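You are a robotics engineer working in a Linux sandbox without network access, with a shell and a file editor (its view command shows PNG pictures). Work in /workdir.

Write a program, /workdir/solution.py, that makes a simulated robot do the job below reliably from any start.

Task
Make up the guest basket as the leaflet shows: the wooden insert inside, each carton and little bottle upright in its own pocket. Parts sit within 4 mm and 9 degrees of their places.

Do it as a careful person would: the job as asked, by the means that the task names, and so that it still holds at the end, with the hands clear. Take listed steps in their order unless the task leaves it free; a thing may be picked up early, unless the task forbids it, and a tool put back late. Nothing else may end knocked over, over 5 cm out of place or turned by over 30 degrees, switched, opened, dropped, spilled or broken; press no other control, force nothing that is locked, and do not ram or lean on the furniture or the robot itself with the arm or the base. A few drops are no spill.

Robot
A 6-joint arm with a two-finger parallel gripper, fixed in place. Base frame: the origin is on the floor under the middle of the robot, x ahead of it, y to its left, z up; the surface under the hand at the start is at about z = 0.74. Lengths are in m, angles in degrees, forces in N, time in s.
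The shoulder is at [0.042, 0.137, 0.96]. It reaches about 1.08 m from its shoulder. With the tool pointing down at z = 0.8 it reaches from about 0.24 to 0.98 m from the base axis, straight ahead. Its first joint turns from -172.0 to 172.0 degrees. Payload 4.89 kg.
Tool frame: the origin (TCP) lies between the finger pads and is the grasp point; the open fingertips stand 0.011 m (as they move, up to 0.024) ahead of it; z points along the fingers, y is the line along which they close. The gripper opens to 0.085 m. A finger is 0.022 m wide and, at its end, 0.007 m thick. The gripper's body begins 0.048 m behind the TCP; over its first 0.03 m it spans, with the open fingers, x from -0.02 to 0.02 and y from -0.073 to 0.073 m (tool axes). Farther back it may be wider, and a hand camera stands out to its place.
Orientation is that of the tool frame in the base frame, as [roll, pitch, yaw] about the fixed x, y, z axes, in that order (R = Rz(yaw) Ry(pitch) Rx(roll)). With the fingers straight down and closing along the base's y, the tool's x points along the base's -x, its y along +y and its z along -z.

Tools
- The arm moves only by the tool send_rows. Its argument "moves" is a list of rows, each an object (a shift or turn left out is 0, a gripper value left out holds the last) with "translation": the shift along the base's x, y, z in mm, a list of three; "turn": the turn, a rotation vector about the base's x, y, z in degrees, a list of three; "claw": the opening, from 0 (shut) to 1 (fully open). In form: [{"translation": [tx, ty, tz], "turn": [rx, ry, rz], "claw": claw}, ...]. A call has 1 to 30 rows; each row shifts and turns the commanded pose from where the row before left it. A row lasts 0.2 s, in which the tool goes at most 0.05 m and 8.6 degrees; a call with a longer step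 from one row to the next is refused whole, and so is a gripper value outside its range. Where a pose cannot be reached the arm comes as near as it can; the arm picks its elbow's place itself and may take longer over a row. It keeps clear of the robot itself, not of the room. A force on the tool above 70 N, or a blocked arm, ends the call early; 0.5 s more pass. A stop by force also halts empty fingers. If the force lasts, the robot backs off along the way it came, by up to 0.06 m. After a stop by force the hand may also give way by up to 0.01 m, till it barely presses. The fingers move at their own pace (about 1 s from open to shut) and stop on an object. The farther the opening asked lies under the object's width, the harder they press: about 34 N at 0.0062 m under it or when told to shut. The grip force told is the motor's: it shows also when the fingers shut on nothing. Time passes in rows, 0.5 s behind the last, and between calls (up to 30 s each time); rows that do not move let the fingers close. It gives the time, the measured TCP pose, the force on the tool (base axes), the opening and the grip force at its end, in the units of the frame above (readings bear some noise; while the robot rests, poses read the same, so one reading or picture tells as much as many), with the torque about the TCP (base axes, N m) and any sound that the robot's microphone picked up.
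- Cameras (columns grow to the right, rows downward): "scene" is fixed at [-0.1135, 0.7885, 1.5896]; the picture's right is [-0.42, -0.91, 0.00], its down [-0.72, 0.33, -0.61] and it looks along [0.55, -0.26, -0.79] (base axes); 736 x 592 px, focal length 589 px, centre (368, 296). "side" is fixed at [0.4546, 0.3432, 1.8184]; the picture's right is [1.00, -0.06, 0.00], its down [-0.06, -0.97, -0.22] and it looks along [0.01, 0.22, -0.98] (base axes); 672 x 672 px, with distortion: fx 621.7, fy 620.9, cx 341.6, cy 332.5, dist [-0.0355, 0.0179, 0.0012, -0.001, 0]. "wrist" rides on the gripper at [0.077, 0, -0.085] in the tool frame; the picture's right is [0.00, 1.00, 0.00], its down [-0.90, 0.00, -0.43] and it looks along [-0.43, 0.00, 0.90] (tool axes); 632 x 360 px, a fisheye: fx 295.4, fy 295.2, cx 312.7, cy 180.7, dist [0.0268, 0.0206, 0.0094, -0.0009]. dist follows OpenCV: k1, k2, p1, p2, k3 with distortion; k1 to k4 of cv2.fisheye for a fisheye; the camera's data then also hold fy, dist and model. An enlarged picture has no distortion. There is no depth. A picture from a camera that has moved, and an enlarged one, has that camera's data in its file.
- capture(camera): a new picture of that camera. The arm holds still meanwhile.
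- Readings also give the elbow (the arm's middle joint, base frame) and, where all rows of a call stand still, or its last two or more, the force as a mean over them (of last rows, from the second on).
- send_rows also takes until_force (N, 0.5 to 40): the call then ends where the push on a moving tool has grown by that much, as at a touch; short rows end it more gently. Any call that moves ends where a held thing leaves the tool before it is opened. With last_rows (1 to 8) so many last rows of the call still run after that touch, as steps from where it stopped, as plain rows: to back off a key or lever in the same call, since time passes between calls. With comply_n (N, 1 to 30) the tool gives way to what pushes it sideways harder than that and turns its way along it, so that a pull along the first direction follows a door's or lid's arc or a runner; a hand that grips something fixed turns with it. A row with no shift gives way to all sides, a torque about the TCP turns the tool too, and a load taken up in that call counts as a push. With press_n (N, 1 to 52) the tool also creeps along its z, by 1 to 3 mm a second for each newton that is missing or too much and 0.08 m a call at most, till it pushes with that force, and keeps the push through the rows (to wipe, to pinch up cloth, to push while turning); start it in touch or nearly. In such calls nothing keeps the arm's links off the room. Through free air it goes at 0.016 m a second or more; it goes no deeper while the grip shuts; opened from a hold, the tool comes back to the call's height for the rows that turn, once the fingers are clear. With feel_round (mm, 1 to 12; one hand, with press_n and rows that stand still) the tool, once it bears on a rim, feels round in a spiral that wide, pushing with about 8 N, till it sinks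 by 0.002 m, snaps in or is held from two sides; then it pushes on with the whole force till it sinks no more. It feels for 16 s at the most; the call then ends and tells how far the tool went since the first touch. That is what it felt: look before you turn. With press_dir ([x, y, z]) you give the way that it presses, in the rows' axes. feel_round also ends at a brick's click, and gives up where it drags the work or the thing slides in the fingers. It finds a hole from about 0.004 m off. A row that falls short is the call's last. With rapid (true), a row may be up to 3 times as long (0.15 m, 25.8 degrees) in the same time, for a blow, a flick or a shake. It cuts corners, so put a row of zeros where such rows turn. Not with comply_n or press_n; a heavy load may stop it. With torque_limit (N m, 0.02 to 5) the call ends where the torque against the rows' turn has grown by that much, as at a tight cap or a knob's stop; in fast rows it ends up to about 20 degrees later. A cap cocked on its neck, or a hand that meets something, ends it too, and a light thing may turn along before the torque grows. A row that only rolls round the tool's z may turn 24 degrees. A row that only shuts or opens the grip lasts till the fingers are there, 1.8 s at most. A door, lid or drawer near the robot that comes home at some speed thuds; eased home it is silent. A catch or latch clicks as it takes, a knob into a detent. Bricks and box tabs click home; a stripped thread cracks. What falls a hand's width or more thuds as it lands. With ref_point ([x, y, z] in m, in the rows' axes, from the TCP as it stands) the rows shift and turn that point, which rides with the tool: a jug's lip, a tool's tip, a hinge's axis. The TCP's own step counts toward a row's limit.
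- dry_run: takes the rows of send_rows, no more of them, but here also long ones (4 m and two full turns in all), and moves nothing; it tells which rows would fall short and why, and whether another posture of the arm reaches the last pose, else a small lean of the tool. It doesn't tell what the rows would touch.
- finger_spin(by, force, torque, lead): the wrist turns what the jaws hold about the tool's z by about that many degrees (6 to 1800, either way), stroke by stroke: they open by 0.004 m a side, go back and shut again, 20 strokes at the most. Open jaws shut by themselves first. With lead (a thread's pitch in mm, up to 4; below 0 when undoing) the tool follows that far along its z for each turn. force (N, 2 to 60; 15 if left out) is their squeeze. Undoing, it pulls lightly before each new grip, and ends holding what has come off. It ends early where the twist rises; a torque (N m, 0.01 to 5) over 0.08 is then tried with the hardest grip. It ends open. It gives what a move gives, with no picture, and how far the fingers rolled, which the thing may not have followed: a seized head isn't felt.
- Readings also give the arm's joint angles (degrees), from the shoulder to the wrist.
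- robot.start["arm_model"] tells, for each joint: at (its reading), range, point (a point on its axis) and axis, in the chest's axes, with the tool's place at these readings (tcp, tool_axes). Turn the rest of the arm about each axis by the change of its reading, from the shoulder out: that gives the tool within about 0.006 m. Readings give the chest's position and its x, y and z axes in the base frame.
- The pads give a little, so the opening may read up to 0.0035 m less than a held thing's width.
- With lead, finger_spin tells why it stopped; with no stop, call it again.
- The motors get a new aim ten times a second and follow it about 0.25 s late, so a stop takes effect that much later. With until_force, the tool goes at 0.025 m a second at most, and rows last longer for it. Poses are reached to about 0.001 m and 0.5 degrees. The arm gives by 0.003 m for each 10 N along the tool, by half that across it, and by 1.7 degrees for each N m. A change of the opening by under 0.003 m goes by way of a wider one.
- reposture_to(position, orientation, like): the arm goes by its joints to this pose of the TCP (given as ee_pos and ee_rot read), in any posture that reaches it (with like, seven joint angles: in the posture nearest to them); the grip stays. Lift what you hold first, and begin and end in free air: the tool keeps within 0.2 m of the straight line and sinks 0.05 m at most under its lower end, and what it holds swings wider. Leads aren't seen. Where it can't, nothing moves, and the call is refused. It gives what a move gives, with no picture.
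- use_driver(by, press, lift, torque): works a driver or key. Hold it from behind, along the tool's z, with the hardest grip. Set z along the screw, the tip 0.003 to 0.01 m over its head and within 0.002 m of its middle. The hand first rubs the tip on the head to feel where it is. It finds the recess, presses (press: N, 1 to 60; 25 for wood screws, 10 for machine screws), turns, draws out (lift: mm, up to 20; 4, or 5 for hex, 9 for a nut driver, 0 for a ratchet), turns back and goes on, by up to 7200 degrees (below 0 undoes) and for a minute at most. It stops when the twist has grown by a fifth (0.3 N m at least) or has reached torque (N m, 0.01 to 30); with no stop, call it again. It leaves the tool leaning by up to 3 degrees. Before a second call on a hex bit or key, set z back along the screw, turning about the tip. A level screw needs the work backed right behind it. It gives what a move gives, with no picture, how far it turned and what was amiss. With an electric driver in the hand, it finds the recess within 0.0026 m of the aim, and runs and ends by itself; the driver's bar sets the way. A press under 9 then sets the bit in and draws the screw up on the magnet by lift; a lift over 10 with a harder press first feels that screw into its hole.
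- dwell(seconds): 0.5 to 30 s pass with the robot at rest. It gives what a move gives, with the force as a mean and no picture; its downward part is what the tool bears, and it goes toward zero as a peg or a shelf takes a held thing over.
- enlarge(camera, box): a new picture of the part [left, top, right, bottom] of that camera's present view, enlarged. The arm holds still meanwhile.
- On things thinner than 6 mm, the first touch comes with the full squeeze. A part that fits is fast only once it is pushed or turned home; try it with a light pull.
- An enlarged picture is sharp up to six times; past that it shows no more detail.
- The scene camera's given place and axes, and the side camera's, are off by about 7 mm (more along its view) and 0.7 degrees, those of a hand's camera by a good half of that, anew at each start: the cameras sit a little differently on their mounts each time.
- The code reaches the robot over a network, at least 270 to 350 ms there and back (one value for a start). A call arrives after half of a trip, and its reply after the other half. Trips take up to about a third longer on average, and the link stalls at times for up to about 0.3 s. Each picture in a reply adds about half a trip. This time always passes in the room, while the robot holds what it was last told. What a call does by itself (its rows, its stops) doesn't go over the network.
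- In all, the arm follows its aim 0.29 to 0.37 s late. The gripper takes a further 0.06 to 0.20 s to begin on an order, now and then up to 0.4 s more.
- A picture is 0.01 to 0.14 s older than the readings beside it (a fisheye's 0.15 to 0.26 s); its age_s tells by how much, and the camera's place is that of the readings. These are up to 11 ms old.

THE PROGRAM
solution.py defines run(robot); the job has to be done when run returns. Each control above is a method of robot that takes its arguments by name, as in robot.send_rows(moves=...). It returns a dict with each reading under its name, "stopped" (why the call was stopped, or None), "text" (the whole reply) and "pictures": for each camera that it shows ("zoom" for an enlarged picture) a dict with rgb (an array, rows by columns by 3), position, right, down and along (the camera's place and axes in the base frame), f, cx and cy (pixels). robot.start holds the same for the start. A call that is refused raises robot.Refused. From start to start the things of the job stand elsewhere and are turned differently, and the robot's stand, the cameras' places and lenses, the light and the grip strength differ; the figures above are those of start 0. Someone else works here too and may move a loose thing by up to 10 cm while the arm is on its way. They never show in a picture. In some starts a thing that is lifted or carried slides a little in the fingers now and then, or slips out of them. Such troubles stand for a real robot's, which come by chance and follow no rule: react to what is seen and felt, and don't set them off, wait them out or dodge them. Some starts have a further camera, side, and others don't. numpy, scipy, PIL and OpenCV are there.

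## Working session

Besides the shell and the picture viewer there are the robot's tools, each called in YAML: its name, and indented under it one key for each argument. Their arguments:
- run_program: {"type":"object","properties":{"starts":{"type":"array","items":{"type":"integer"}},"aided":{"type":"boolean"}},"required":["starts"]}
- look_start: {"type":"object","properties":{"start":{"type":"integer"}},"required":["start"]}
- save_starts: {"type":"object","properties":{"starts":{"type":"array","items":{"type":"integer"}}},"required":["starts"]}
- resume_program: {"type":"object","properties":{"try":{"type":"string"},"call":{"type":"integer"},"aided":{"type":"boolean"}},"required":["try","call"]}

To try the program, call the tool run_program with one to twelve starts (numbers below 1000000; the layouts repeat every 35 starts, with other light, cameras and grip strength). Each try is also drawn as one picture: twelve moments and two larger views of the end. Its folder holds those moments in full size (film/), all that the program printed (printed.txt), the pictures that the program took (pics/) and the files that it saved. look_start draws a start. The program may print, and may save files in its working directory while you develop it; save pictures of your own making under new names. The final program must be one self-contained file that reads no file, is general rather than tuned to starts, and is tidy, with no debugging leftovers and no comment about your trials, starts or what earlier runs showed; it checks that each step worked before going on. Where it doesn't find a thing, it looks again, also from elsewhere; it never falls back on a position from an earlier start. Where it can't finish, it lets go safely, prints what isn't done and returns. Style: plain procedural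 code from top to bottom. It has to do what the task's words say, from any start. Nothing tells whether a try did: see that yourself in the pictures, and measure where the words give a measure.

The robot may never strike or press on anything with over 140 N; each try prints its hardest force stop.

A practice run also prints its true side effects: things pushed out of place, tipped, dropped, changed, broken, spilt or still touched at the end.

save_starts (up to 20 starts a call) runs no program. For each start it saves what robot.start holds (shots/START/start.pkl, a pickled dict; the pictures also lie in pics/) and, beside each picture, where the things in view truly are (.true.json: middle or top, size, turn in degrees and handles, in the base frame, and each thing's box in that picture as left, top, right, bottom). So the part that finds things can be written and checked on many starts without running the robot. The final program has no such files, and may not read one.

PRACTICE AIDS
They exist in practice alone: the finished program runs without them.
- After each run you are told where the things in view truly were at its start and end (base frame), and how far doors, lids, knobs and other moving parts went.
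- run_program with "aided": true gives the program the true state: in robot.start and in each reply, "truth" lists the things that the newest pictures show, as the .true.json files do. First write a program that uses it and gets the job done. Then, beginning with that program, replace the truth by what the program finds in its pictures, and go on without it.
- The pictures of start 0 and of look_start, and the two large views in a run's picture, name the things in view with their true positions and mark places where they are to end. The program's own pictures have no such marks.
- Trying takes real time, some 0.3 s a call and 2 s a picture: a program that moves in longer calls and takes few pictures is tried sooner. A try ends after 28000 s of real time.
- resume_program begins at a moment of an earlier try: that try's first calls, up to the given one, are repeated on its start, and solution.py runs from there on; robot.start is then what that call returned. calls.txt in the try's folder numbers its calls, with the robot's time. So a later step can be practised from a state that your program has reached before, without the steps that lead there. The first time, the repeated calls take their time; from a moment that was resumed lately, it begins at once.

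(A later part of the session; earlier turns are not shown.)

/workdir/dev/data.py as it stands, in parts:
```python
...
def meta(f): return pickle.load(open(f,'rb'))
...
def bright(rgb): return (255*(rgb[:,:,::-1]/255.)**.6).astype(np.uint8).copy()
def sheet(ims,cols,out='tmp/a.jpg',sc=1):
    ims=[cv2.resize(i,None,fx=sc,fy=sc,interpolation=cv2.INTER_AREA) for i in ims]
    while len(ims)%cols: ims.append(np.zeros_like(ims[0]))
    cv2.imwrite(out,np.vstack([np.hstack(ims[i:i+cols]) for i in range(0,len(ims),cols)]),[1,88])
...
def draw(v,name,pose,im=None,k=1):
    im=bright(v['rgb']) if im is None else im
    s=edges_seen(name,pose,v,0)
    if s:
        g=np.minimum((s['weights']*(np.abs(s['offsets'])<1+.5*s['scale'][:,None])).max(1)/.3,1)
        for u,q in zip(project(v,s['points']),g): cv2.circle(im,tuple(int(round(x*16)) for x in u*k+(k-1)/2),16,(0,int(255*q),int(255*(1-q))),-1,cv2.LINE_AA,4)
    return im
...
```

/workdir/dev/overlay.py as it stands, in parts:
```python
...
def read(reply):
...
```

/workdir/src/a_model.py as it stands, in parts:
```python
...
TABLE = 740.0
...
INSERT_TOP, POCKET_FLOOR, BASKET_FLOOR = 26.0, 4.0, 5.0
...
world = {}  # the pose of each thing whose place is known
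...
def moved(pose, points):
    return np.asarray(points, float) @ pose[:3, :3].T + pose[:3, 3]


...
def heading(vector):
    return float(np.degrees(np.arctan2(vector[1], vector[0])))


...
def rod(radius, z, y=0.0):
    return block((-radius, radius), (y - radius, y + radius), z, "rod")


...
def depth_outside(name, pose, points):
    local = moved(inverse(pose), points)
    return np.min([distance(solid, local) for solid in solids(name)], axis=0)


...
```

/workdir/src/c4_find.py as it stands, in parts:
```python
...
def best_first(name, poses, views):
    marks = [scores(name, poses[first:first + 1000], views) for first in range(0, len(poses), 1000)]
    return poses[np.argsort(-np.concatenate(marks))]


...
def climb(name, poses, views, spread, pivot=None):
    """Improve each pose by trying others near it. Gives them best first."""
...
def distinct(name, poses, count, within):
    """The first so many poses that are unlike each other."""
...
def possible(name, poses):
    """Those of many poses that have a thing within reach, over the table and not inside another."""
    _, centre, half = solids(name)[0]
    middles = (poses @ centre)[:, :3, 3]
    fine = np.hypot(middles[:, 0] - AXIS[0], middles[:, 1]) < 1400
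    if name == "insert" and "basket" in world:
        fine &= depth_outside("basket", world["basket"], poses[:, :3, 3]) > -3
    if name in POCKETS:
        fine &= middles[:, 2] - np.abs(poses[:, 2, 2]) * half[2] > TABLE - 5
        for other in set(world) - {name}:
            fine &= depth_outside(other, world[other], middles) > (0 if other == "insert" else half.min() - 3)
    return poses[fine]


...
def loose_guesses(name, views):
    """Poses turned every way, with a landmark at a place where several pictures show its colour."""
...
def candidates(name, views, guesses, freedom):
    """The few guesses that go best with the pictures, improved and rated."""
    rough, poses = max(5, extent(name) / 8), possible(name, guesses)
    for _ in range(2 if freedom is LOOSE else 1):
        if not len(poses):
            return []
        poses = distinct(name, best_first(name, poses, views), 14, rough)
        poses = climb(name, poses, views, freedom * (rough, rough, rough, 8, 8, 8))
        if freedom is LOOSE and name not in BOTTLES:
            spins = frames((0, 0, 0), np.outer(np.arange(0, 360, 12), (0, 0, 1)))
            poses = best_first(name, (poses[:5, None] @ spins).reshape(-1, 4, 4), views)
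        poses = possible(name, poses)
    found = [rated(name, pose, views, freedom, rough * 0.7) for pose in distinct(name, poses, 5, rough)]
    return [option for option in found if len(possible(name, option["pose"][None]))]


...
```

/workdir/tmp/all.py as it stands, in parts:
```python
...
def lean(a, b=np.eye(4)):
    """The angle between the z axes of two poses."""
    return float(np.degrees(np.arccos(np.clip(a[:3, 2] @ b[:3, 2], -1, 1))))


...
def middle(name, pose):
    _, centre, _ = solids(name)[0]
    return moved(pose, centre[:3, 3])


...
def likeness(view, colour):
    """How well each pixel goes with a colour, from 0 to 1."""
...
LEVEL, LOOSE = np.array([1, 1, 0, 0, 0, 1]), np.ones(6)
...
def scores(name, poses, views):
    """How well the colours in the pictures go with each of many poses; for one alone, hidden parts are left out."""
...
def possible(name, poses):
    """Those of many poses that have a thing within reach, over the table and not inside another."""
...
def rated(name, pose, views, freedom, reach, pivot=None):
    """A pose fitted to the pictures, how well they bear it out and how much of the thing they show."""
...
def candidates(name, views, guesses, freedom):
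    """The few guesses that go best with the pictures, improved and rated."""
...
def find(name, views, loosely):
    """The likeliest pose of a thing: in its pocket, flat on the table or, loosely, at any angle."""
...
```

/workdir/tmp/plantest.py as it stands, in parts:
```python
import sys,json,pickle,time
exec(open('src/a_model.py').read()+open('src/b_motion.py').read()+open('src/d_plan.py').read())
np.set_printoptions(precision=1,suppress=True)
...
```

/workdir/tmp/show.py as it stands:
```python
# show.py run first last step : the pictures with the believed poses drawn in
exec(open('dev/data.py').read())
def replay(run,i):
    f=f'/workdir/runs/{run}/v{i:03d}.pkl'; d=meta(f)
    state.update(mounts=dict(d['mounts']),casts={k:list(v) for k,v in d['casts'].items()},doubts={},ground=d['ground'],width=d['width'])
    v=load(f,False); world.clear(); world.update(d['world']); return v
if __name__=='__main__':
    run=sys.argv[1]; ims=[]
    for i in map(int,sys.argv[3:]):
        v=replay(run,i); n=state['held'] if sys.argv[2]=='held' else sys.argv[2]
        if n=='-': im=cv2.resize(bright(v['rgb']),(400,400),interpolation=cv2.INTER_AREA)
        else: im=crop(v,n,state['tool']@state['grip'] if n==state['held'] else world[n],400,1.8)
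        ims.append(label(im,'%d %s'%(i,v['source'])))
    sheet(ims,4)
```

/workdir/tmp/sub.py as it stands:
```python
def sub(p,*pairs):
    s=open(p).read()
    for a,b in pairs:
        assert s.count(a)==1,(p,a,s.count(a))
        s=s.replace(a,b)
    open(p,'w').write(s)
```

```bash
cd /workdir && python3 tmp/show.py 031_start1018 insert 11 12 13 14 15 16 17 18 19 20 2>&1 | tail -3; cat dev/data.py; cat src/c2_looks.py src/c3_fit.py
```

```text
    else: im=crop(v,n,state['tool']@state['grip'] if n==state['held'] else world[n],400,1.8)
                                                                           ~~~~~^^^
KeyError: 'insert'
import sys,glob,pickle,time,os,json
for f in ['a_model','b_motion','c_camera','c2_looks','c3_fit','c4_find','d_plan','f_task']:
    if os.path.exists(f'/workdir/src/{f}.py'): exec(compile(open(f'/workdir/src/{f}.py').read(),f,'exec'))
np.set_printoptions(precision=2, suppress=True, linewidth=200)
def note(*a): pass
def from_truth(n,t):
    c=np.array(t['centre'])*1000; h=t['size'][2]*1000
    if n=='leaflet': return frame((c[0],c[1],TABLE),(0,0,t['yaw']))@frame((0,-96,0))
    if t['tilt']==90 and is_long(n):
        c[2]=TABLE+CARTONS[n][2]/2; return frame(c,(0,0,t['yaw']))@frame(turn=(-90,0,0))@frame((0,0,-CARTONS[n][3]/2))
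    if t['tilt']>1: return None
    return frame((c[0],c[1],t['foot_top_z'][0]*1000),(0,0,t['yaw']))
def files(run): return sorted(glob.glob(f'/workdir/runs/{run}/v*.pkl'))
def meta(f): return pickle.load(open(f,'rb'))
def begin(run):
    state.update(casts={'wrist':[],'scene':[]},doubts=dict(MOUNT_DOUBTS),held=None); world.clear()
    d=meta(files(run)[0]); m=MOUNT.copy(); m[:3,:3]=(inverse(d['tool'])@given_pose(d))[:3,:3]
    state['mounts']={'wrist':m}
    S=sorted(glob.glob(f'/workdir/runs/{run}/s*.pkl'))
    if S: state['mounts']['scene']=given_pose(meta(S[0]))
def load(f,truth=True):
    d=meta(f); d['rgb']=cv2.imread(f[:-3]+'png')[:,:,::-1].copy()
    state.update(tool=d['tool'],opening=d['opening'],held=d['held'],grip=d['grip'])
    d['true']={n:from_truth(n,t) for n,t in d['truth'].items()}
    if truth:
        world.clear(); world.update(d['world'])
        world.update({n:p for n,p in d['true'].items() if p is not None and n!=d['held']})
    v=make_view(d.get('source','scene' if os.path.basename(f)[0]=='s' else 'wrist'),d); v['d']=d; v['rgb']=d['rgb']
    return v
def bright(rgb): return (255*(rgb[:,:,::-1]/255.)**.6).astype(np.uint8).copy()
def sheet(ims,cols,out='tmp/a.jpg',sc=1):
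    ims=[cv2.resize(i,None,fx=sc,fy=sc,interpolation=cv2.INTER_AREA) for i in ims]
    while len(ims)%cols: ims.append(np.zeros_like(ims[0]))
    cv2.imwrite(out,np.vstack([np.hstack(ims[i:i+cols]) for i in range(0,len(ims),cols)]),[1,88])
RUNS=['010_start0','010_start1']+[f'011_start{i}' for i in range(2,14)]
def draw(v,name,pose,im=None,k=1):
    im=bright(v['rgb']) if im is None else im
    s=edges_seen(name,pose,v,0)
    if s:
        g=np.minimum((s['weights']*(np.abs(s['offsets'])<1+.5*s['scale'][:,None])).max(1)/.3,1)
        for u,q in zip(project(v,s['points']),g): cv2.circle(im,tuple(int(round(x*16)) for x in u*k+(k-1)/2),16,(0,int(255*q),int(255*(1-q))),-1,cv2.LINE_AA,4)
    return im
def crop(v,name,pose,size_=300,pad=1.25):
    u=project(v,moved(pose,hull(name) if name not in('basket',) else circle(12)*125+(0,0,60))); c=(u.min(0)+u.max(0))/2; h=max(20,min(316,(u.max(0)-u.min(0)).max()/2*pad)); k=size_/2/h
    M=np.array([[k,0,size_/2-k*c[0]],[0,k,size_/2-k*c[1]]]); im=cv2.warpAffine(bright(v['rgb']),M,(size_,size_),flags=cv2.INTER_CUBIC)
    s=edges_seen(name,pose,v,0)
    if s:
        g=np.minimum((s['weights']*(np.abs(s['offsets'])<1+.5*s['scale'][:,None])).max(1)/.3,1)
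        for p,q in zip(project(v,s['points'])@M[:,:2].T+M[:,2],g): cv2.circle(im,tuple(int(round(x*16)) for x in p),14,(0,int(255*q),int(255*(1-q))),-1,cv2.LINE_AA,4)
    return im
def label(im,t): cv2.putText(im,t,(3,13),0,0.42,(0,0,0),3); cv2.putText(im,t,(3,13),0,0.42,(0,255,255),1); return im
def offs(a,b):
    return np.r_[a[:3,3]-b[:3,3],turn_between(b,a)]


# ---------------------------------------------------------------- what things look like

# Each colour as logarithms against the table's white: its range of brightness, its palest and its
# deepest tint (red over green, green over blue), and how far a tint may stray from those.
COLOURS = {
    "white": (-1.0, 0.5, 0.0, 0.0, 0.04, 0.09, 0.05), "cream": (-0.7, 0.2, 0.035, 0.13, 0.06, 0.22, 0.035),
    "dark": (-4.0, -1.15, 0.0, -0.02, 0.24, 0.31, 0.09), "black": (-4.0, -0.8, 0.0, -0.02, 0.07, 0.1, 0.07),
    "blue": (-1.8, -0.2, -0.2, -0.25, -0.4, -0.5, 0.12), "teal": (-2.0, -0.3, -0.35, 0.0, -0.9, 0.03, 0.12),
    "red": (-1.9, -0.3, 0.55, 0.12, 0.9, 0.28, 0.1), "green": (-2.4, -0.5, -0.09, 0.35, -0.16, 1.2, 0.12),
    "pink": (-2.1, -0.2, 0.3, -0.08, 0.6, -0.09, 0.1), "orange": (-2.2, -0.3, 0.3, 0.5, 0.44, 1.4, 0.06),
    "wood": (-1.4, -0.3, 0.15, 0.17, 0.21, 0.33, 0.05), "cane": (-1.6, -0.2, 0.17, 0.42, 0.28, 1.0, 0.07),
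    "handle": (-1.2, -0.1, 0.12, 0.32, 0.18, 0.52, 0.05), "print": (-4.0, -0.55, 0.0, 0.0, 0.2, 0.3, 0.2)}
DOTS = {"green": (-26.35, -13.4, -64.65, -32.9), "pink": (-9.3, -28.0, -22.95, -68.9),
        "orange": (9.3, -28.0, 22.95, -68.9), "white": (26.35, -13.4, 64.65, -32.9)}
DRAWINGS = [(-150, 193, 30), (-50, 193, 30), (50, 193, 30), (149, 193, 30), (-27, 58, 36), (125, 65, 52)]


def tones(source, rgb):
    """Each pixel's brightness and tint against the table's white."""
    logs = np.log(cv2.GaussianBlur(rgb.astype(np.float32), (0, 0), 0.8) + 6)
    found = np.dstack([logs.mean(axis=2), logs[..., 0] - logs[..., 1], logs[..., 1] - logs[..., 2]])
    dimmest = logs.min(axis=2)
    low, high = np.percentile(dimmest, (88, 97))
    white = np.median(found[(dimmest >= low) & (dimmest <= high)], axis=0)
    state["casts"][source].append(white[1:])
    return found - np.float32([white[0], *np.median(state["casts"][source], axis=0)])


def likeness(view, colour):
    """How well each pixel goes with a colour, from 0 to 1."""
    if colour not in view:
        low, high, *tints, stray = COLOURS[colour]
        light, tint = view["tones"][..., 0], view["tones"][..., 1:] - np.float32(tints[:2])
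        deeper = np.float32(tints[2:]) - np.float32(tints[:2])
        tint -= np.clip(tint @ deeper / (deeper @ deeper), 0, 1)[..., None] * deeper
        off = (tint ** 2).sum(axis=2) / stray ** 2 + (light - np.clip(light, low, high)) ** 2 / 0.3 ** 2
        view[colour] = (1 / (1 + off ** 2)).astype(np.float16)
    return view[colour]


@lru_cache(None)
def painted(name):
    """A thing as boxes and rods, each with its colour; the one that tells it apart comes first."""
    if name in BOTTLES:
        parts = [(rod(12.0, (0.7, 40.3)), BOTTLES[name]), (rod(11.5, (40.3, 54.3)), "black")]
        return parts[::-1] if BOTTLES[name] == "white" else parts
    if name in CARTONS:
        colour, width, depth, height = CARTONS[name]
        section = (-width / 2, width / 2), (-depth / 2, depth / 2)
        return [(block(*section, (height - BAND, height)), colour), (block(*section, (0, height - BAND)), "dark")]
    if name == "insert":
        return [(rod(79, (0, INSERT_TOP)), "wood")]
    if name == "basket":
        return [(handle, "handle") for handle in solids(name)[1:]]
    return [(solids(name)[0], "white")]


def edge(points, face, beyond, outward, along):
    """Rows for points on an edge, which shows where its face is seen and the face beyond it is not."""
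    return np.stack(np.broadcast_arrays(points, face, beyond, outward, along), axis=-2).reshape(-1, 5, 3)


def crease(points, face, beyond):
    face, beyond = np.broadcast_arrays(face, beyond)
    return edge(points, face, beyond, unit(face + beyond), unit(np.cross(face, beyond)))


def stripe(points, face, outward):
    return edge(points, face, -np.asarray(face), outward, np.cross(face, outward))


def flanks(centres, first, second, radius, facets):
    """The edges of a round bar, as those of one with many facets."""
    def normal(angles):
        return first[:, None] * np.cos(angles)[:, None] + second[:, None] * np.sin(angles)[:, None]

    angles, half = np.arange(facets) * 2 * np.pi / facets, np.pi / facets
    points = centres[:, None] + radius * normal(angles)
    return np.vstack([crease(points, normal(angles + s), normal(angles - s)) for s in (-half, half)])


def spaced(half, spacing):
    count = max(2, round(2 * half / spacing))
    return ((np.arange(count) + 0.5) / count * 2 - 1)[:, None] * half


def edges_of(solid, spacing, facets):
    """The rows for all edges of a box or rod."""
    kind, pose, half = solid
    x, y, z = axes = np.eye(3)
    rows = []
    if kind == "box":
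        for i, j, k in permutations(range(3)):
            for face, beyond in product((axes[i], -axes[i]), (axes[j], -axes[j])):
                rows.append(crease((face + beyond) * half + spaced(half[k], spacing) * axes[k], face, beyond))
    else:
        ring = circle(max(10, round(2 * np.pi * half[0] / spacing)))
        for end in (z, -z):
            rows += [crease(ring * half[0] + end * half, *pair) for pair in ((end, ring), (ring, end))]
        rows.append(flanks(spaced(half[2], spacing) * z, x[None], y[None], half[0], facets))
    rows = np.vstack(rows) @ pose[:3, :3].T
    rows[:, 0] += pose[:3, 3]
    return rows


@lru_cache(None)
def edges(name, fine):
    """All of a thing's edges, as (colour on their inner side, rows)."""
    spacing = (2.5 if fine else 7) * max(1, extent(name) / 60) ** 0.6
    facets, found = 32 if fine else 8, []
    for solid, colour in painted(name):
        rows = edges_of(solid, spacing, facets)
        for other, _ in painted(name):
            if other is not solid:
                rows = rows[distance(other, rows[:, 0] + rows[:, 1] - rows[:, 2]) > 0]
                joined = distance(other, rows[:, 0] - rows[:, 1] + rows[:, 2]) < 0
                rows[joined, 0] -= rows[joined, 1] * np.maximum(distance(other, rows[joined, 0]), 0)[:, None]
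                rows[joined] = stripe(rows[joined, 0], rows[joined, 1], rows[joined, 2])
        found.append((colour, rows))
    ring = circle(16 if fine else 4)
    if name == "insert":
        for colour, (x, y, outer_x, outer_y) in DOTS.items():
            found.append((colour, np.vstack([stripe(ring * 5.5 + (x, y, INSERT_TOP), UP, ring),
                                             stripe(ring * 4.5 + (outer_x, outer_y, INSERT_TOP), UP, ring)])))
    if name == "basket":
        ring = circle(120 if fine else 32)
        rows = flanks(ring * 104.5 + 58 * UP, ring, UP[None], 5.5, facets // 2 + 4)
        found = [("handle", np.vstack([rows for _, rows in found])),
                 ("cane", rows[np.hypot(rows[:, 0, 0], rows[:, 0, 1]) > 106])]
    if name == "leaflet":
        board, ring = frame(turn=(LEAFLET_SLOPE, 0, 0))[:3, :3], circle(8)
        rows = [stripe(ring * radius + (x, y, 1), UP, ring) for x, y, radius in DRAWINGS]
        found = found if fine else [("print", np.vstack(rows) @ board.T)] + found
    return found


# ---------------------------------------------------------------- fitting a thing's edges to pictures

def dots(a, b):
    return np.einsum("...i,...i->...", a, b)


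def grazing(rows):
    """The sine of the angle under which a flat face is too thin and too glossy to show its colour."""
    return 0.2 * (dots(rows[:, 1], rows[:, 2]) < 0.1)


def sampled(image, pixels):
    return cv2.remap(image, pixels.astype(np.float32), None, cv2.INTER_LINEAR, borderMode=cv2.BORDER_REPLICATE)


def edges_seen(name, pose, view, reach):
    """For each point of a thing's edges that should show, the likeliest edges in the picture near it."""
    groups = edges(name, True)
    rows = np.vstack([rows for _, rows in groups]) @ pose[:3, :3].T
    group = np.concatenate([np.full(len(rows), index) for index, (_, rows) in enumerate(groups)])
    rows[:, 0] += pose[:3, 3]
    sight = camera(view)[:3, 3] - rows[:, 0]
    least = grazing(rows) / 2 * np.linalg.norm(sight, axis=1).mean()
    used, sight = (dots(sight, rows[:, 1]) > least) & (dots(sight, rows[:, 2]) <= least), unit(sight)
    used &= (np.abs(dots(sight, rows[:, 3])) < 0.97) & (np.abs(dots(sight, rows[:, 4])) < 0.96)
    expected = used.sum()
    used[used] = in_sight(view, rows[used, 0], skip=(name,))
    if used.sum() < 4:
        return None
    points, outward, along, group = rows[used, 0], rows[used, 3], rows[used, 4], group[used]
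    pixels = project(view, points)
    lengths = np.linalg.norm(np.cross(sight[used], along), axis=1)
    along = unit(project(view, points + 0.1 * along) - pixels)
    across = along[:, ::-1] * (1, -1)
    across *= np.sign(dots(across, project(view, points + 0.1 * outward) - pixels))[:, None]
    local = moved(inverse(camera(view)), points)
    scale = view["f"] / local[:, 2]

    steps = np.arange(-1, 2 * int(min(34, reach * np.median(scale) + 5)) + 2)
    steps = steps - steps.mean()
    lines = pixels[:, None] + across[:, None] * steps[:, None]
    profile = sum(sampled(view["soft"], lines + along[:, None] * side) for side in (-1.5, 0, 1.5)) / 3
    slope = np.linalg.norm(profile[:, 2:] - profile[:, :-2], axis=2)
    before, here, after = slope[:, :-2], slope[:, 1:-1], slope[:, 2:]
    offsets = steps[2:-2] + np.clip((after - before) / (2 * (2 * here - before - after) + 1e-6), -0.5, 0.5)
    contrast = here / (np.linalg.norm(profile[:, 2:-2], axis=2) + 30)
    inside, outside = np.zeros((2, *here.shape))
    for index, (colour, _) in enumerate(groups):
        mine = group == index
        inside[mine] = lookup(likeness(view, colour), lines[mine, 2:-2] - 2.5 * across[mine, None])
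        outside[mine] = lookup(likeness(view, colour), lines[mine, 2:-2] + 2.5 * across[mine, None])
    weights = (here > before) & (here >= after) & (lookup(view["clear"], lines[:, 2:-2]) > 0)
    weights = weights * contrast ** 2 / (contrast ** 2 + 0.07 ** 2) * (0.12 + 0.88 * inside) * (1 - 0.65 * outside)
    best = np.argsort(-weights, axis=1)[:, :4]
    rate = np.c_[across, -dots(across, local[:, :2]) / local[:, 2]] * scale[:, None]
    return {"points": points, "local": local, "rate": rate, "world rate": rate @ camera(view)[:3, :3].T,
            "scale": scale, "lengths": lengths, "share": [len(points) / expected],
            "source": np.full(len(points), view["source"]),
            "offsets": np.take_along_axis(offsets, best, 1), "weights": np.take_along_axis(weights, best, 1)}


def fit_edges(name, pose, views, pivot, spread, reach, calibrating=None):
    """Move a thing till its edges lie on those in the pictures. Gives the pose and the edges found there.

    The spread tells how far it may be off, along and about the pivot's axes. A camera that is being calibrated
    moves on its mount as well, within the doubt that is left about its place. Otherwise the scene camera, which
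    is the coarser one, has a little play while the fit lasts.
    """
    source = calibrating or "scene"
    doubt, total, normal = np.diag([*spread, *np.zeros(6)]), np.zeros(12), np.eye(12)
    doubt[6:, 6:] = state["doubts"][source] if calibrating else SCENE_PLAY
    mount = state["mounts"][source]
    for blur in (reach, reach / 2, reach / 4, 0.3, 0):
        seen = [found for found in (edges_seen(name, pose, view, 2 * blur) for view in views) if found]
        seen = {key: np.concatenate([found[key] for found in seen]) for key in seen[0]} if seen else None
        if not seen or not blur:
            break
        rate, arm = seen["world rate"] @ pivot[:3, :3], moved(inverse(pivot), seen["points"])
        own = -seen["rate"] * (seen["source"] == source)[:, None]
        slopes = np.c_[rate, np.radians(np.cross(arm, rate)), own, np.radians(np.cross(seen["local"], own))] @ doubt
        step = np.zeros(12)
        for width in np.geomspace(blur, blur / 2, 6):
            sigma = np.hypot(width * seen["scale"], 0.7)[:, None]
            odds = seen["weights"] * np.exp(-((seen["offsets"] - (slopes @ step)[:, None]) / sigma) ** 2 / 2)
            odds /= (odds.sum(axis=1, keepdims=True) + 0.06) * 3 * sigma ** 2
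            normal = (slopes * odds.sum(axis=1)[:, None]).T @ slopes + np.eye(12)
            step = np.linalg.solve(normal, slopes.T @ (odds * seen["offsets"]).sum(axis=1) - total)
        total += step
        step = doubt @ step
        pose = pivot @ frame(step[:3], step[3:6]) @ inverse(pivot) @ pose
        state["mounts"][source] = state["mounts"][source] @ frame(step[6:9], step[9:])
    if calibrating:
        state["doubts"][source] = doubt[6:, 6:] @ np.linalg.cholesky(np.linalg.inv(normal)[6:, 6:])
    else:
        state["mounts"][source] = mount
    return pose, seen


def support(seen):
    """The share of a thing's edges that the pictures bear out; those seen end on count for little."""
    if seen is None:
        return 0.0
    near = np.abs(seen["offsets"]) < 1 + 0.5 * seen["scale"][:, None]
    return float(np.average(np.minimum((seen["weights"] * near).max(axis=1) / 0.3, 1), weights=seen["lengths"] ** 2))
```

View /workdir/tmp/a.jpg

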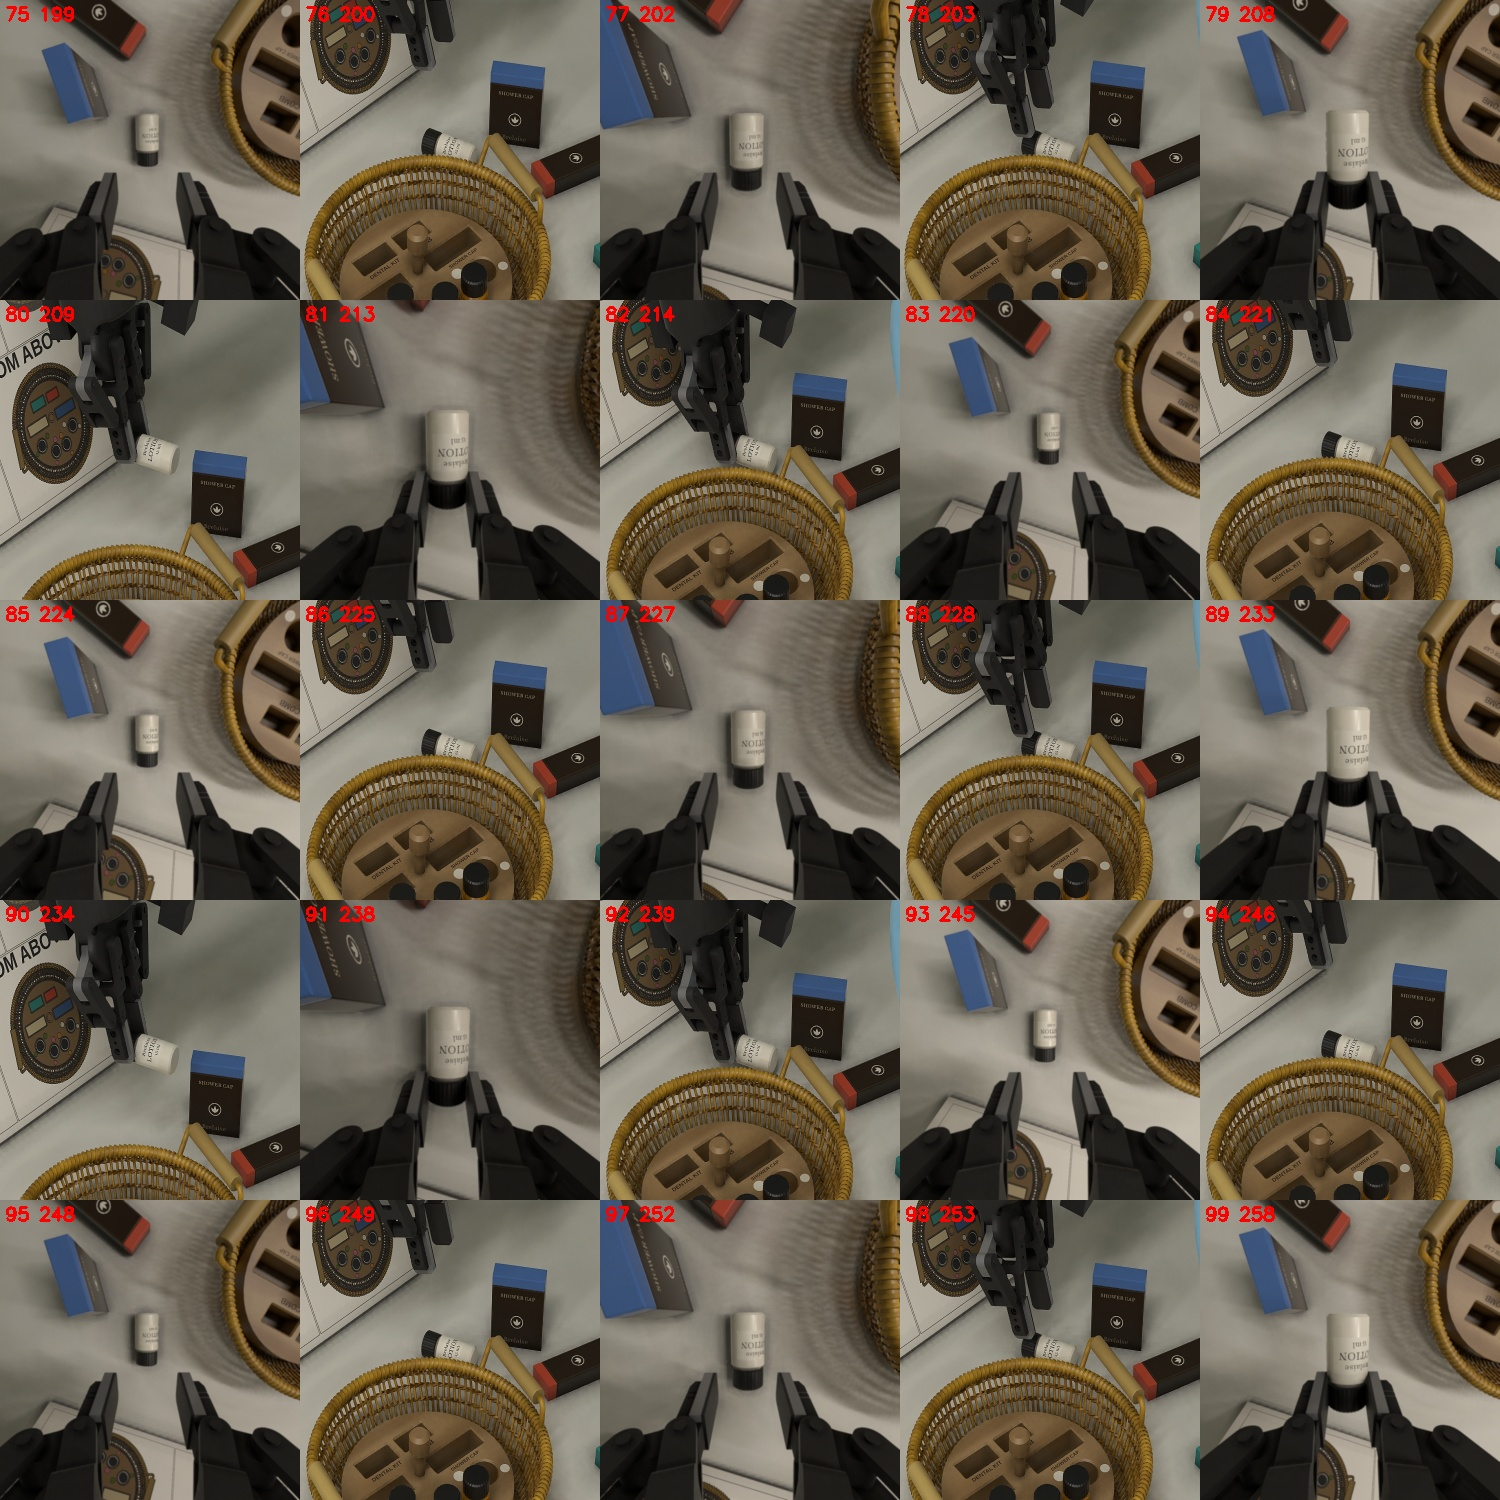

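```bash
cd /workdir && export OMP_NUM_THREADS=1 OPENBLAS_NUM_THREADS=1 && cat > tmp/r1.py <<'E'
exec(open('tmp/show.py').read().split("if __name__")[0])
run='031_start1018'
for i in range(10,21):
    d=meta(f'/workdir/runs/{run}/v{i:03d}.pkl'); print(i,d['source'],d['held'],d['truth'].get('insert'))
views=[replay(run,i) for i in (11,12,13)]
for vs in (views,):
    for g,fr in ((level_guesses,LEVEL),(loose_guesses,LOOSE)):
        G=g('insert',vs); print(len(G),len(possible('insert',G)))
        for o in candidates('insert',vs,G,fr): print(round(o['rating'],2),round(o['share'],2),o['pose'][:3,3],round(lean(o['pose'])))
sheet([cv2.resize(bright(v['rgb']),(500,500)) for v in views],3)
E
timeout 300 python3 -u tmp/r1.py
```

```text
10 scene None {'name': 'wooden insert', 'centre': [0.385, 0.801, 0.773], 'size': [0.158, 0.158, 0.066], 'yaw': 34.0, 'tilt': 0, 'foot_top_z': [0.74, 0.806]}
11 wrist None {'name': 'wooden insert', 'centre': [0.502, 0.722, 0.808], 'size': [0.158, 0.158, 0.066], 'yaw': -3.0, 'tilt': 32, 'foot_top_z': [0.731, 0.885]}
12 wrist None {'name': 'wooden insert', 'centre': [0.502, 0.722, 0.808], 'size': [0.158, 0.158, 0.066], 'yaw': -3.0, 'tilt': 32, 'foot_top_z': [0.731, 0.885]}
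13 scene None {'name': 'wooden insert', 'centre': [0.502, 0.722, 0.808], 'size': [0.158, 0.158, 0.066], 'yaw': -3.0, 'tilt': 32, 'foot_top_z': [0.731, 0.885]}
14 wrist None {'name': 'wooden insert', 'centre': [0.502, 0.722, 0.808], 'size': [0.158, 0.158, 0.066], 'yaw': -3.0, 'tilt': 32, 'foot_top_z': [0.731, 0.885]}
15 wrist None {'name': 'wooden insert', 'centre': [0.502, 0.722, 0.808], 'size': [0.158, 0.158, 0.066], 'yaw': -3.0, 'tilt': 32, 'foot_top_z': [0.731, 0.885]}
16 wrist None {'name': 'wooden insert', 'centre': [0.502, 0.722, 0.808], 'size': [0.158, 0.158, 0.066], 'yaw': -3.0, 'tilt': 32, 'foot_top_z': [0.731, 0.885]}
17 wrist None {'name': 'wooden insert', 'centre': [0.502, 0.722, 0.808], 'size': [0.158, 0.158, 0.066], 'yaw': -3.0, 'tilt': 32, 'foot_top_z': [0.731, 0.885]}
18 wrist None {'name': 'wooden insert', 'centre': [0.502, 0.722, 0.808], 'size': [0.158, 0.158, 0.066], 'yaw': -3.0, 'tilt': 32, 'foot_top_z': [0.731, 0.885]}
19 wrist None {'name': 'wooden insert', 'centre': [0.502, 0.722, 0.808], 'size': [0.158, 0.158, 0.066], 'yaw': -3.0, 'tilt': 32, 'foot_top_z': [0.731, 0.885]}
20 scene None {'name': 'wooden insert', 'centre': [0.502, 0.722, 0.808], 'size': [0.158, 0.158, 0.066], 'yaw': -3.0, 'tilt': 32, 'foot_top_z': [0.731, 0.885]}
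180 144
0.25 0.78 [521.24 569.83 745.  ] 0
0.29 0.87 [534.65 550.52 745.  ] 0
0.15 0.9 [515.71 738.67 740.  ] 0
0.29 0.78 [525.97 564.33 745.  ] 0
0.28 0.77 [536.61 572.51 745.  ] 0
12500 12500
0.35 0.96 [512.87 719.52 766.57] 148
0.35 0.92 [512.56 719.   767.56] 149
0.36 0.96 [512.91 719.38 766.66] 149
0.36 0.95 [512.64 719.43 766.96] 149
0.35 0.97 [512.75 719.88 766.55] 148
```

```bash
cd /workdir && export OMP_NUM_THREADS=1 OPENBLAS_NUM_THREADS=1 && mkdir -p old/v9 && cp src/*.py old/v9/ && cat > tmp/e.py <<'E'
exec(open('tmp/sub.py').read())
sub('src/a_model.py',('''    if name == "insert":
        return [rod(79, (0, INSERT_TOP)), rod(9.5''','''    if name in ("insert", "disc"):
        return [rod(79, (0, INSERT_TOP)), rod(9.5'''))
sub('src/c2_looks.py',('''    if name == "insert":
        return [(rod(79, (0, INSERT_TOP)), "wood")]''','''    if name in ("insert", "disc"):
        return [(rod(79, (0, INSERT_TOP)), "wood")]'''))
sub('src/c4_find.py',('''    for _ in range(2 if freedom is LOOSE else 1):
        if not len(poses):
            return []
        poses = distinct(name, best_first(name, poses, views), 14, rough)
        poses = climb(name, poses, views, freedom * (rough, rough, rough, 8, 8, 8))
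''','''    plain = "disc" if name == "insert" else name  # the insert's dots only mislead until its tilt is known
    for shape in (plain, name) if freedom is LOOSE else (name,):
        if not len(poses):
            return []
        poses = distinct(name, best_first(shape, poses, views), 14, rough)
        poses = climb(shape, poses, views, freedom * (rough, rough, rough, 8, 8, 8))
'''),('''    if name == "insert" and "basket" in world:
        fine &= depth_outside("basket", world["basket"], poses[:, :3, 3]) > -3
''','''    if name == "insert":
        fine &= (poses[:, 2, 2] > 0) & (poses[:, 2, 3] - half[0] * np.hypot(*poses[:, :2, 2].T) > TABLE - 8)
        if "basket" in world:
            fine &= depth_outside("basket", world["basket"], poses[:, :3, 3]) > -3
'''))
E
python3 tmp/e.py; cat > tmp/r1.py <<'E'
exec(open('tmp/show.py').read().split("if __name__")[0])
run='031_start1018'
for ids in ((11,12,13),range(11,21),(21,22,23),(31,32,33),(34,35,36),(13,),(11,13),(12,13)):
    vs=[replay(run,i) for i in ids]; world.pop('insert',None); t=time.time()
    G=loose_guesses('insert',vs); print(list(ids),len(G),len(possible('insert',G)))
    for o in candidates('insert',vs,G,LOOSE): print('   ',round(o['rating'],2),round(o['share'],2),moved(o['pose'],(0,0,33)),round(lean(o['pose'])),round(heading(o['pose'][:3,0])))
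    print(time.time()-t)
E
timeout 500 python3 -u tmp/r1.py
```

```text
[11, 12, 13] 12500 4383
    0.87 1.0 [501.92 721.66 807.82] 32 -4
    0.87 1.0 [501.92 721.66 807.83] 32 -4
    0.87 1.0 [501.92 721.66 807.8 ] 32 -4
    0.87 1.0 [501.91 721.66 807.83] 32 -4
    0.41 1.0 [502.01 722.08 808.11] 33 97
1.6477105617523193
[11, 12, 13, 14, 15, 16, 17, 18, 19, 20] 12500 4069
    0.87 1.0 [502.08 721.84 808.22] 32 -4
    0.87 1.0 [502.08 721.84 808.22] 32 -4
    0.41 1.0 [502.19 722.32 808.48] 33 117
    0.42 1.0 [502.15 722.29 808.45] 33 124
    0.44 1.0 [502.21 722.22 808.35] 33 72
4.675518751144409
[21, 22, 23] 12500 4974
0.5999395847320557
[31, 32, 33] 12500 4993
0.6201863288879395
[34, 35, 36] 12500 4993
1.1177685260772705
[13] 12500 3988
    0.41 1.0 [445.   711.59 864.61] 81 -20
    0.23 1.0 [416.56 707.34 924.61] 48 -13
    0.23 1.0 [413.39 706.35 928.96] 46 155
    0.24 1.0 [409.45 704.88 934.28] 46 1
    0.27 1.0 [411.89 706.23 931.48] 47 -31
0.5392751693725586
[11, 13] 12500 3782
0.5594086647033691
[12, 13] 12500 4383
    0.86 1.0 [501.66 721.54 806.95] 32 -4
    0.86 1.0 [501.66 721.54 806.94] 32 -4
    0.4 1.0 [501.83 722.   807.21] 32 86
    0.42 1.0 [501.82 721.98 807.17] 32 124
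    0.41 1.0 [501.92 721.97 807.25] 32 116
1.0562727451324463
```

```bash
cd /workdir && export OMP_NUM_THREADS=1 OPENBLAS_NUM_THREADS=1 && cat > tmp/r2.py <<'E'
exec(open('tmp/show.py').read().split("if __name__")[0])
run='031_start1018'; name='insert'; ims=[]
vs=[replay(run,i) for i in (11,12,13)]; world.pop('insert',None)
T=find('insert',vs,True)['pose']; print(middle(name,T))
for ids in ((21,22,23),(31,32,33),(34,35,36)):
    vs=[replay(run,i) for i in ids]; world.pop('insert',None); t=time.time()
    G=loose_guesses('insert',vs); print(list(ids),[middle(name,g) for g in G[::2500]])
    print('true',scores('disc',T[None].repeat(2,0),vs)[0],rated(name,T,vs,LOOSE,4)['rating'])
    P=distinct(name,best_first('disc',possible(name,G),vs),14,10)
    for p,s in zip(P[:4],scores('disc',P,vs)): print('  ',middle(name,p),round(lean(p)),s)
    P=climb('disc',P,vs,LOOSE*(10,10,10,8,8,8))
    for p,s in zip(P[:14],scores('disc',P,vs)): print('    ',middle(name,p),round(lean(p)),s,len(possible(name,p[None])))
    for v in vs:
        ims.append(cv2.resize(draw(v,name,T),(330,330))); ims.append(cv2.resize(cv2.cvtColor((likeness(v,'wood').astype(np.float32)*255).astype(np.uint8),8),(330,330)))
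sheet(ims,6)
E
timeout 500 python3 -u tmp/r2.py
```

```text
[502.9  711.1  790.85]
[21, 22, 23] [array([469.43, 718.68, 814.  ]), array([453.74, 691.01, 880.  ]), array([505.1 , 724.39, 748.  ]), array([496.54, 735.11, 874.  ]), array([403.56, 712.71, 898.  ])]
true 0.8128995757385356 0.8819959837288226
   [469.43 718.68 814.  ] 86 0.2835487742447013
   [496.54 735.11 874.  ] 89 0.2697880508640216
   [469.43 718.68 814.  ] 87 0.2687840404433181
   [469.43 718.68 814.  ] 88 0.2672982395271337
     [503.61 719.51 790.93] 80 0.4449076845716786 0
     [506.44 722.01 785.65] 84 0.4332257906463258 0
     [504.66 718.34 795.98] 92 0.4257371270594871 0
     [501.03 720.56 828.02] 86 0.39974011046235153 1
     [500.24 725.75 798.17] 90 0.39711193616011786 0
     [500.74 720.52 796.2 ] 90 0.3957091574723738 0
     [500.41 714.14 805.72] 103 0.38725257998419166 0
     [500.52 703.57 837.77] 60 0.3762874364906685 1
     [496.44 720.59 822.  ] 90 0.35400751239436373 1
     [484.67 717.07 824.34] 89 0.3518816329407665 1
     [478.69 704.42 816.42] 72 0.3474235392915991 1
     [500.64 733.81 831.31] 85 0.34572821690295213 1
     [480.68 707.63 827.63] 75 0.3454578938014153 1
     [500.77 734.22 856.76] 88 0.31161737554006613 1
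[31, 32, 33] [array([469.43, 718.68, 814.  ]), array([455.06, 691.18, 874.  ]), array([493.03, 719.32, 760.  ]), array([486.85, 733.7 , 904.  ]), array([476.24, 536.91, 862.  ])]
true 0.8074713200927028 0.8882881314794818
   [469.43 718.68 814.  ] 67 0.27673382060529544
   [469.43 718.68 814.  ] 89 0.27049966183299795
   [469.43 718.68 814.  ] 69 0.26857152454831523
   [469.43 718.68 814.  ] 86 0.2685675517130447
     [500.98 716.64 809.95] 89 0.4171485114791776 0
     [501.77 715.88 825.5 ] 90 0.4154658891464573 1
     [501.97 729.2  802.02] 87 0.41432742267265243 0
     [501.97 719.95 797.74] 81 0.41274348308563524 0
     [500.05 724.75 799.02] 88 0.4052964079469703 0
     [499.38 699.84 816.68] 64 0.3984976494496007 1
     [502.08 719.38 799.05] 105 0.3938524954057932 0
     [496.51 697.21 815.33] 71 0.38725415299912586 1
     [503.31 719.82 797.03] 88 0.3863238438077197 0
     [495.67 714.29 808.32] 69 0.3649230362213052 0
     [481.95 707.89 818.01] 70 0.35581602653128824 1
     [482.21 729.39 826.35] 95 0.33783032824963294 0
     [451.51 700.27 864.22] 79 0.33596542004761976 1
     [470.22 719.21 816.66] 76 0.27826067508660357 1
[34, 35, 36] [array([469.43, 718.68, 814.  ]), array([453.99, 691.44, 880.  ]), array([492.52, 719.1 , 760.  ]), array([486.76, 733.33, 904.  ]), array([403.56, 712.71, 898.  ])]
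true 0.8053261223319018 0.8866107693218274
   [469.43 718.68 814.  ] 86 0.2762906655962003
   [469.43 718.68 814.  ] 90 0.2662454417279127
   [469.43 718.68 814.  ] 88 0.2633792094915604
   [469.43 718.68 814.  ] 77 0.2631774311460266
     [508.54 721.93 789.52] 85 0.44185497118919387 0
     [502.3  720.31 794.03] 78 0.42739640256860106 0
     [501.33 718.86 794.36] 87 0.42432367216140265 0
     [494.34 702.47 787.87] 60 0.4211222516041512 0
     [485.17 703.88 809.33] 81 0.41943997978505876 0
     [500.64 720.89 811.57] 84 0.40801115110624336 0
     [504.6  722.38 791.38] 86 0.4022449910390892 0
     [494.42 718.61 830.  ] 88 0.38478124916203976 1
     [499.64 722.03 802.66] 108 0.3814039916059213 0
     [490.63 714.79 813.37] 89 0.3703469500059361 1
     [479.43 701.74 817.52] 83 0.3636505741548761 1
     [484.67 717.07 824.34] 89 0.35860785670162726 1
     [481.95 707.89 818.01] 70 0.35679376022054404 1
     [495.41 716.33 833.91] 85 0.34492843143584995 1
```

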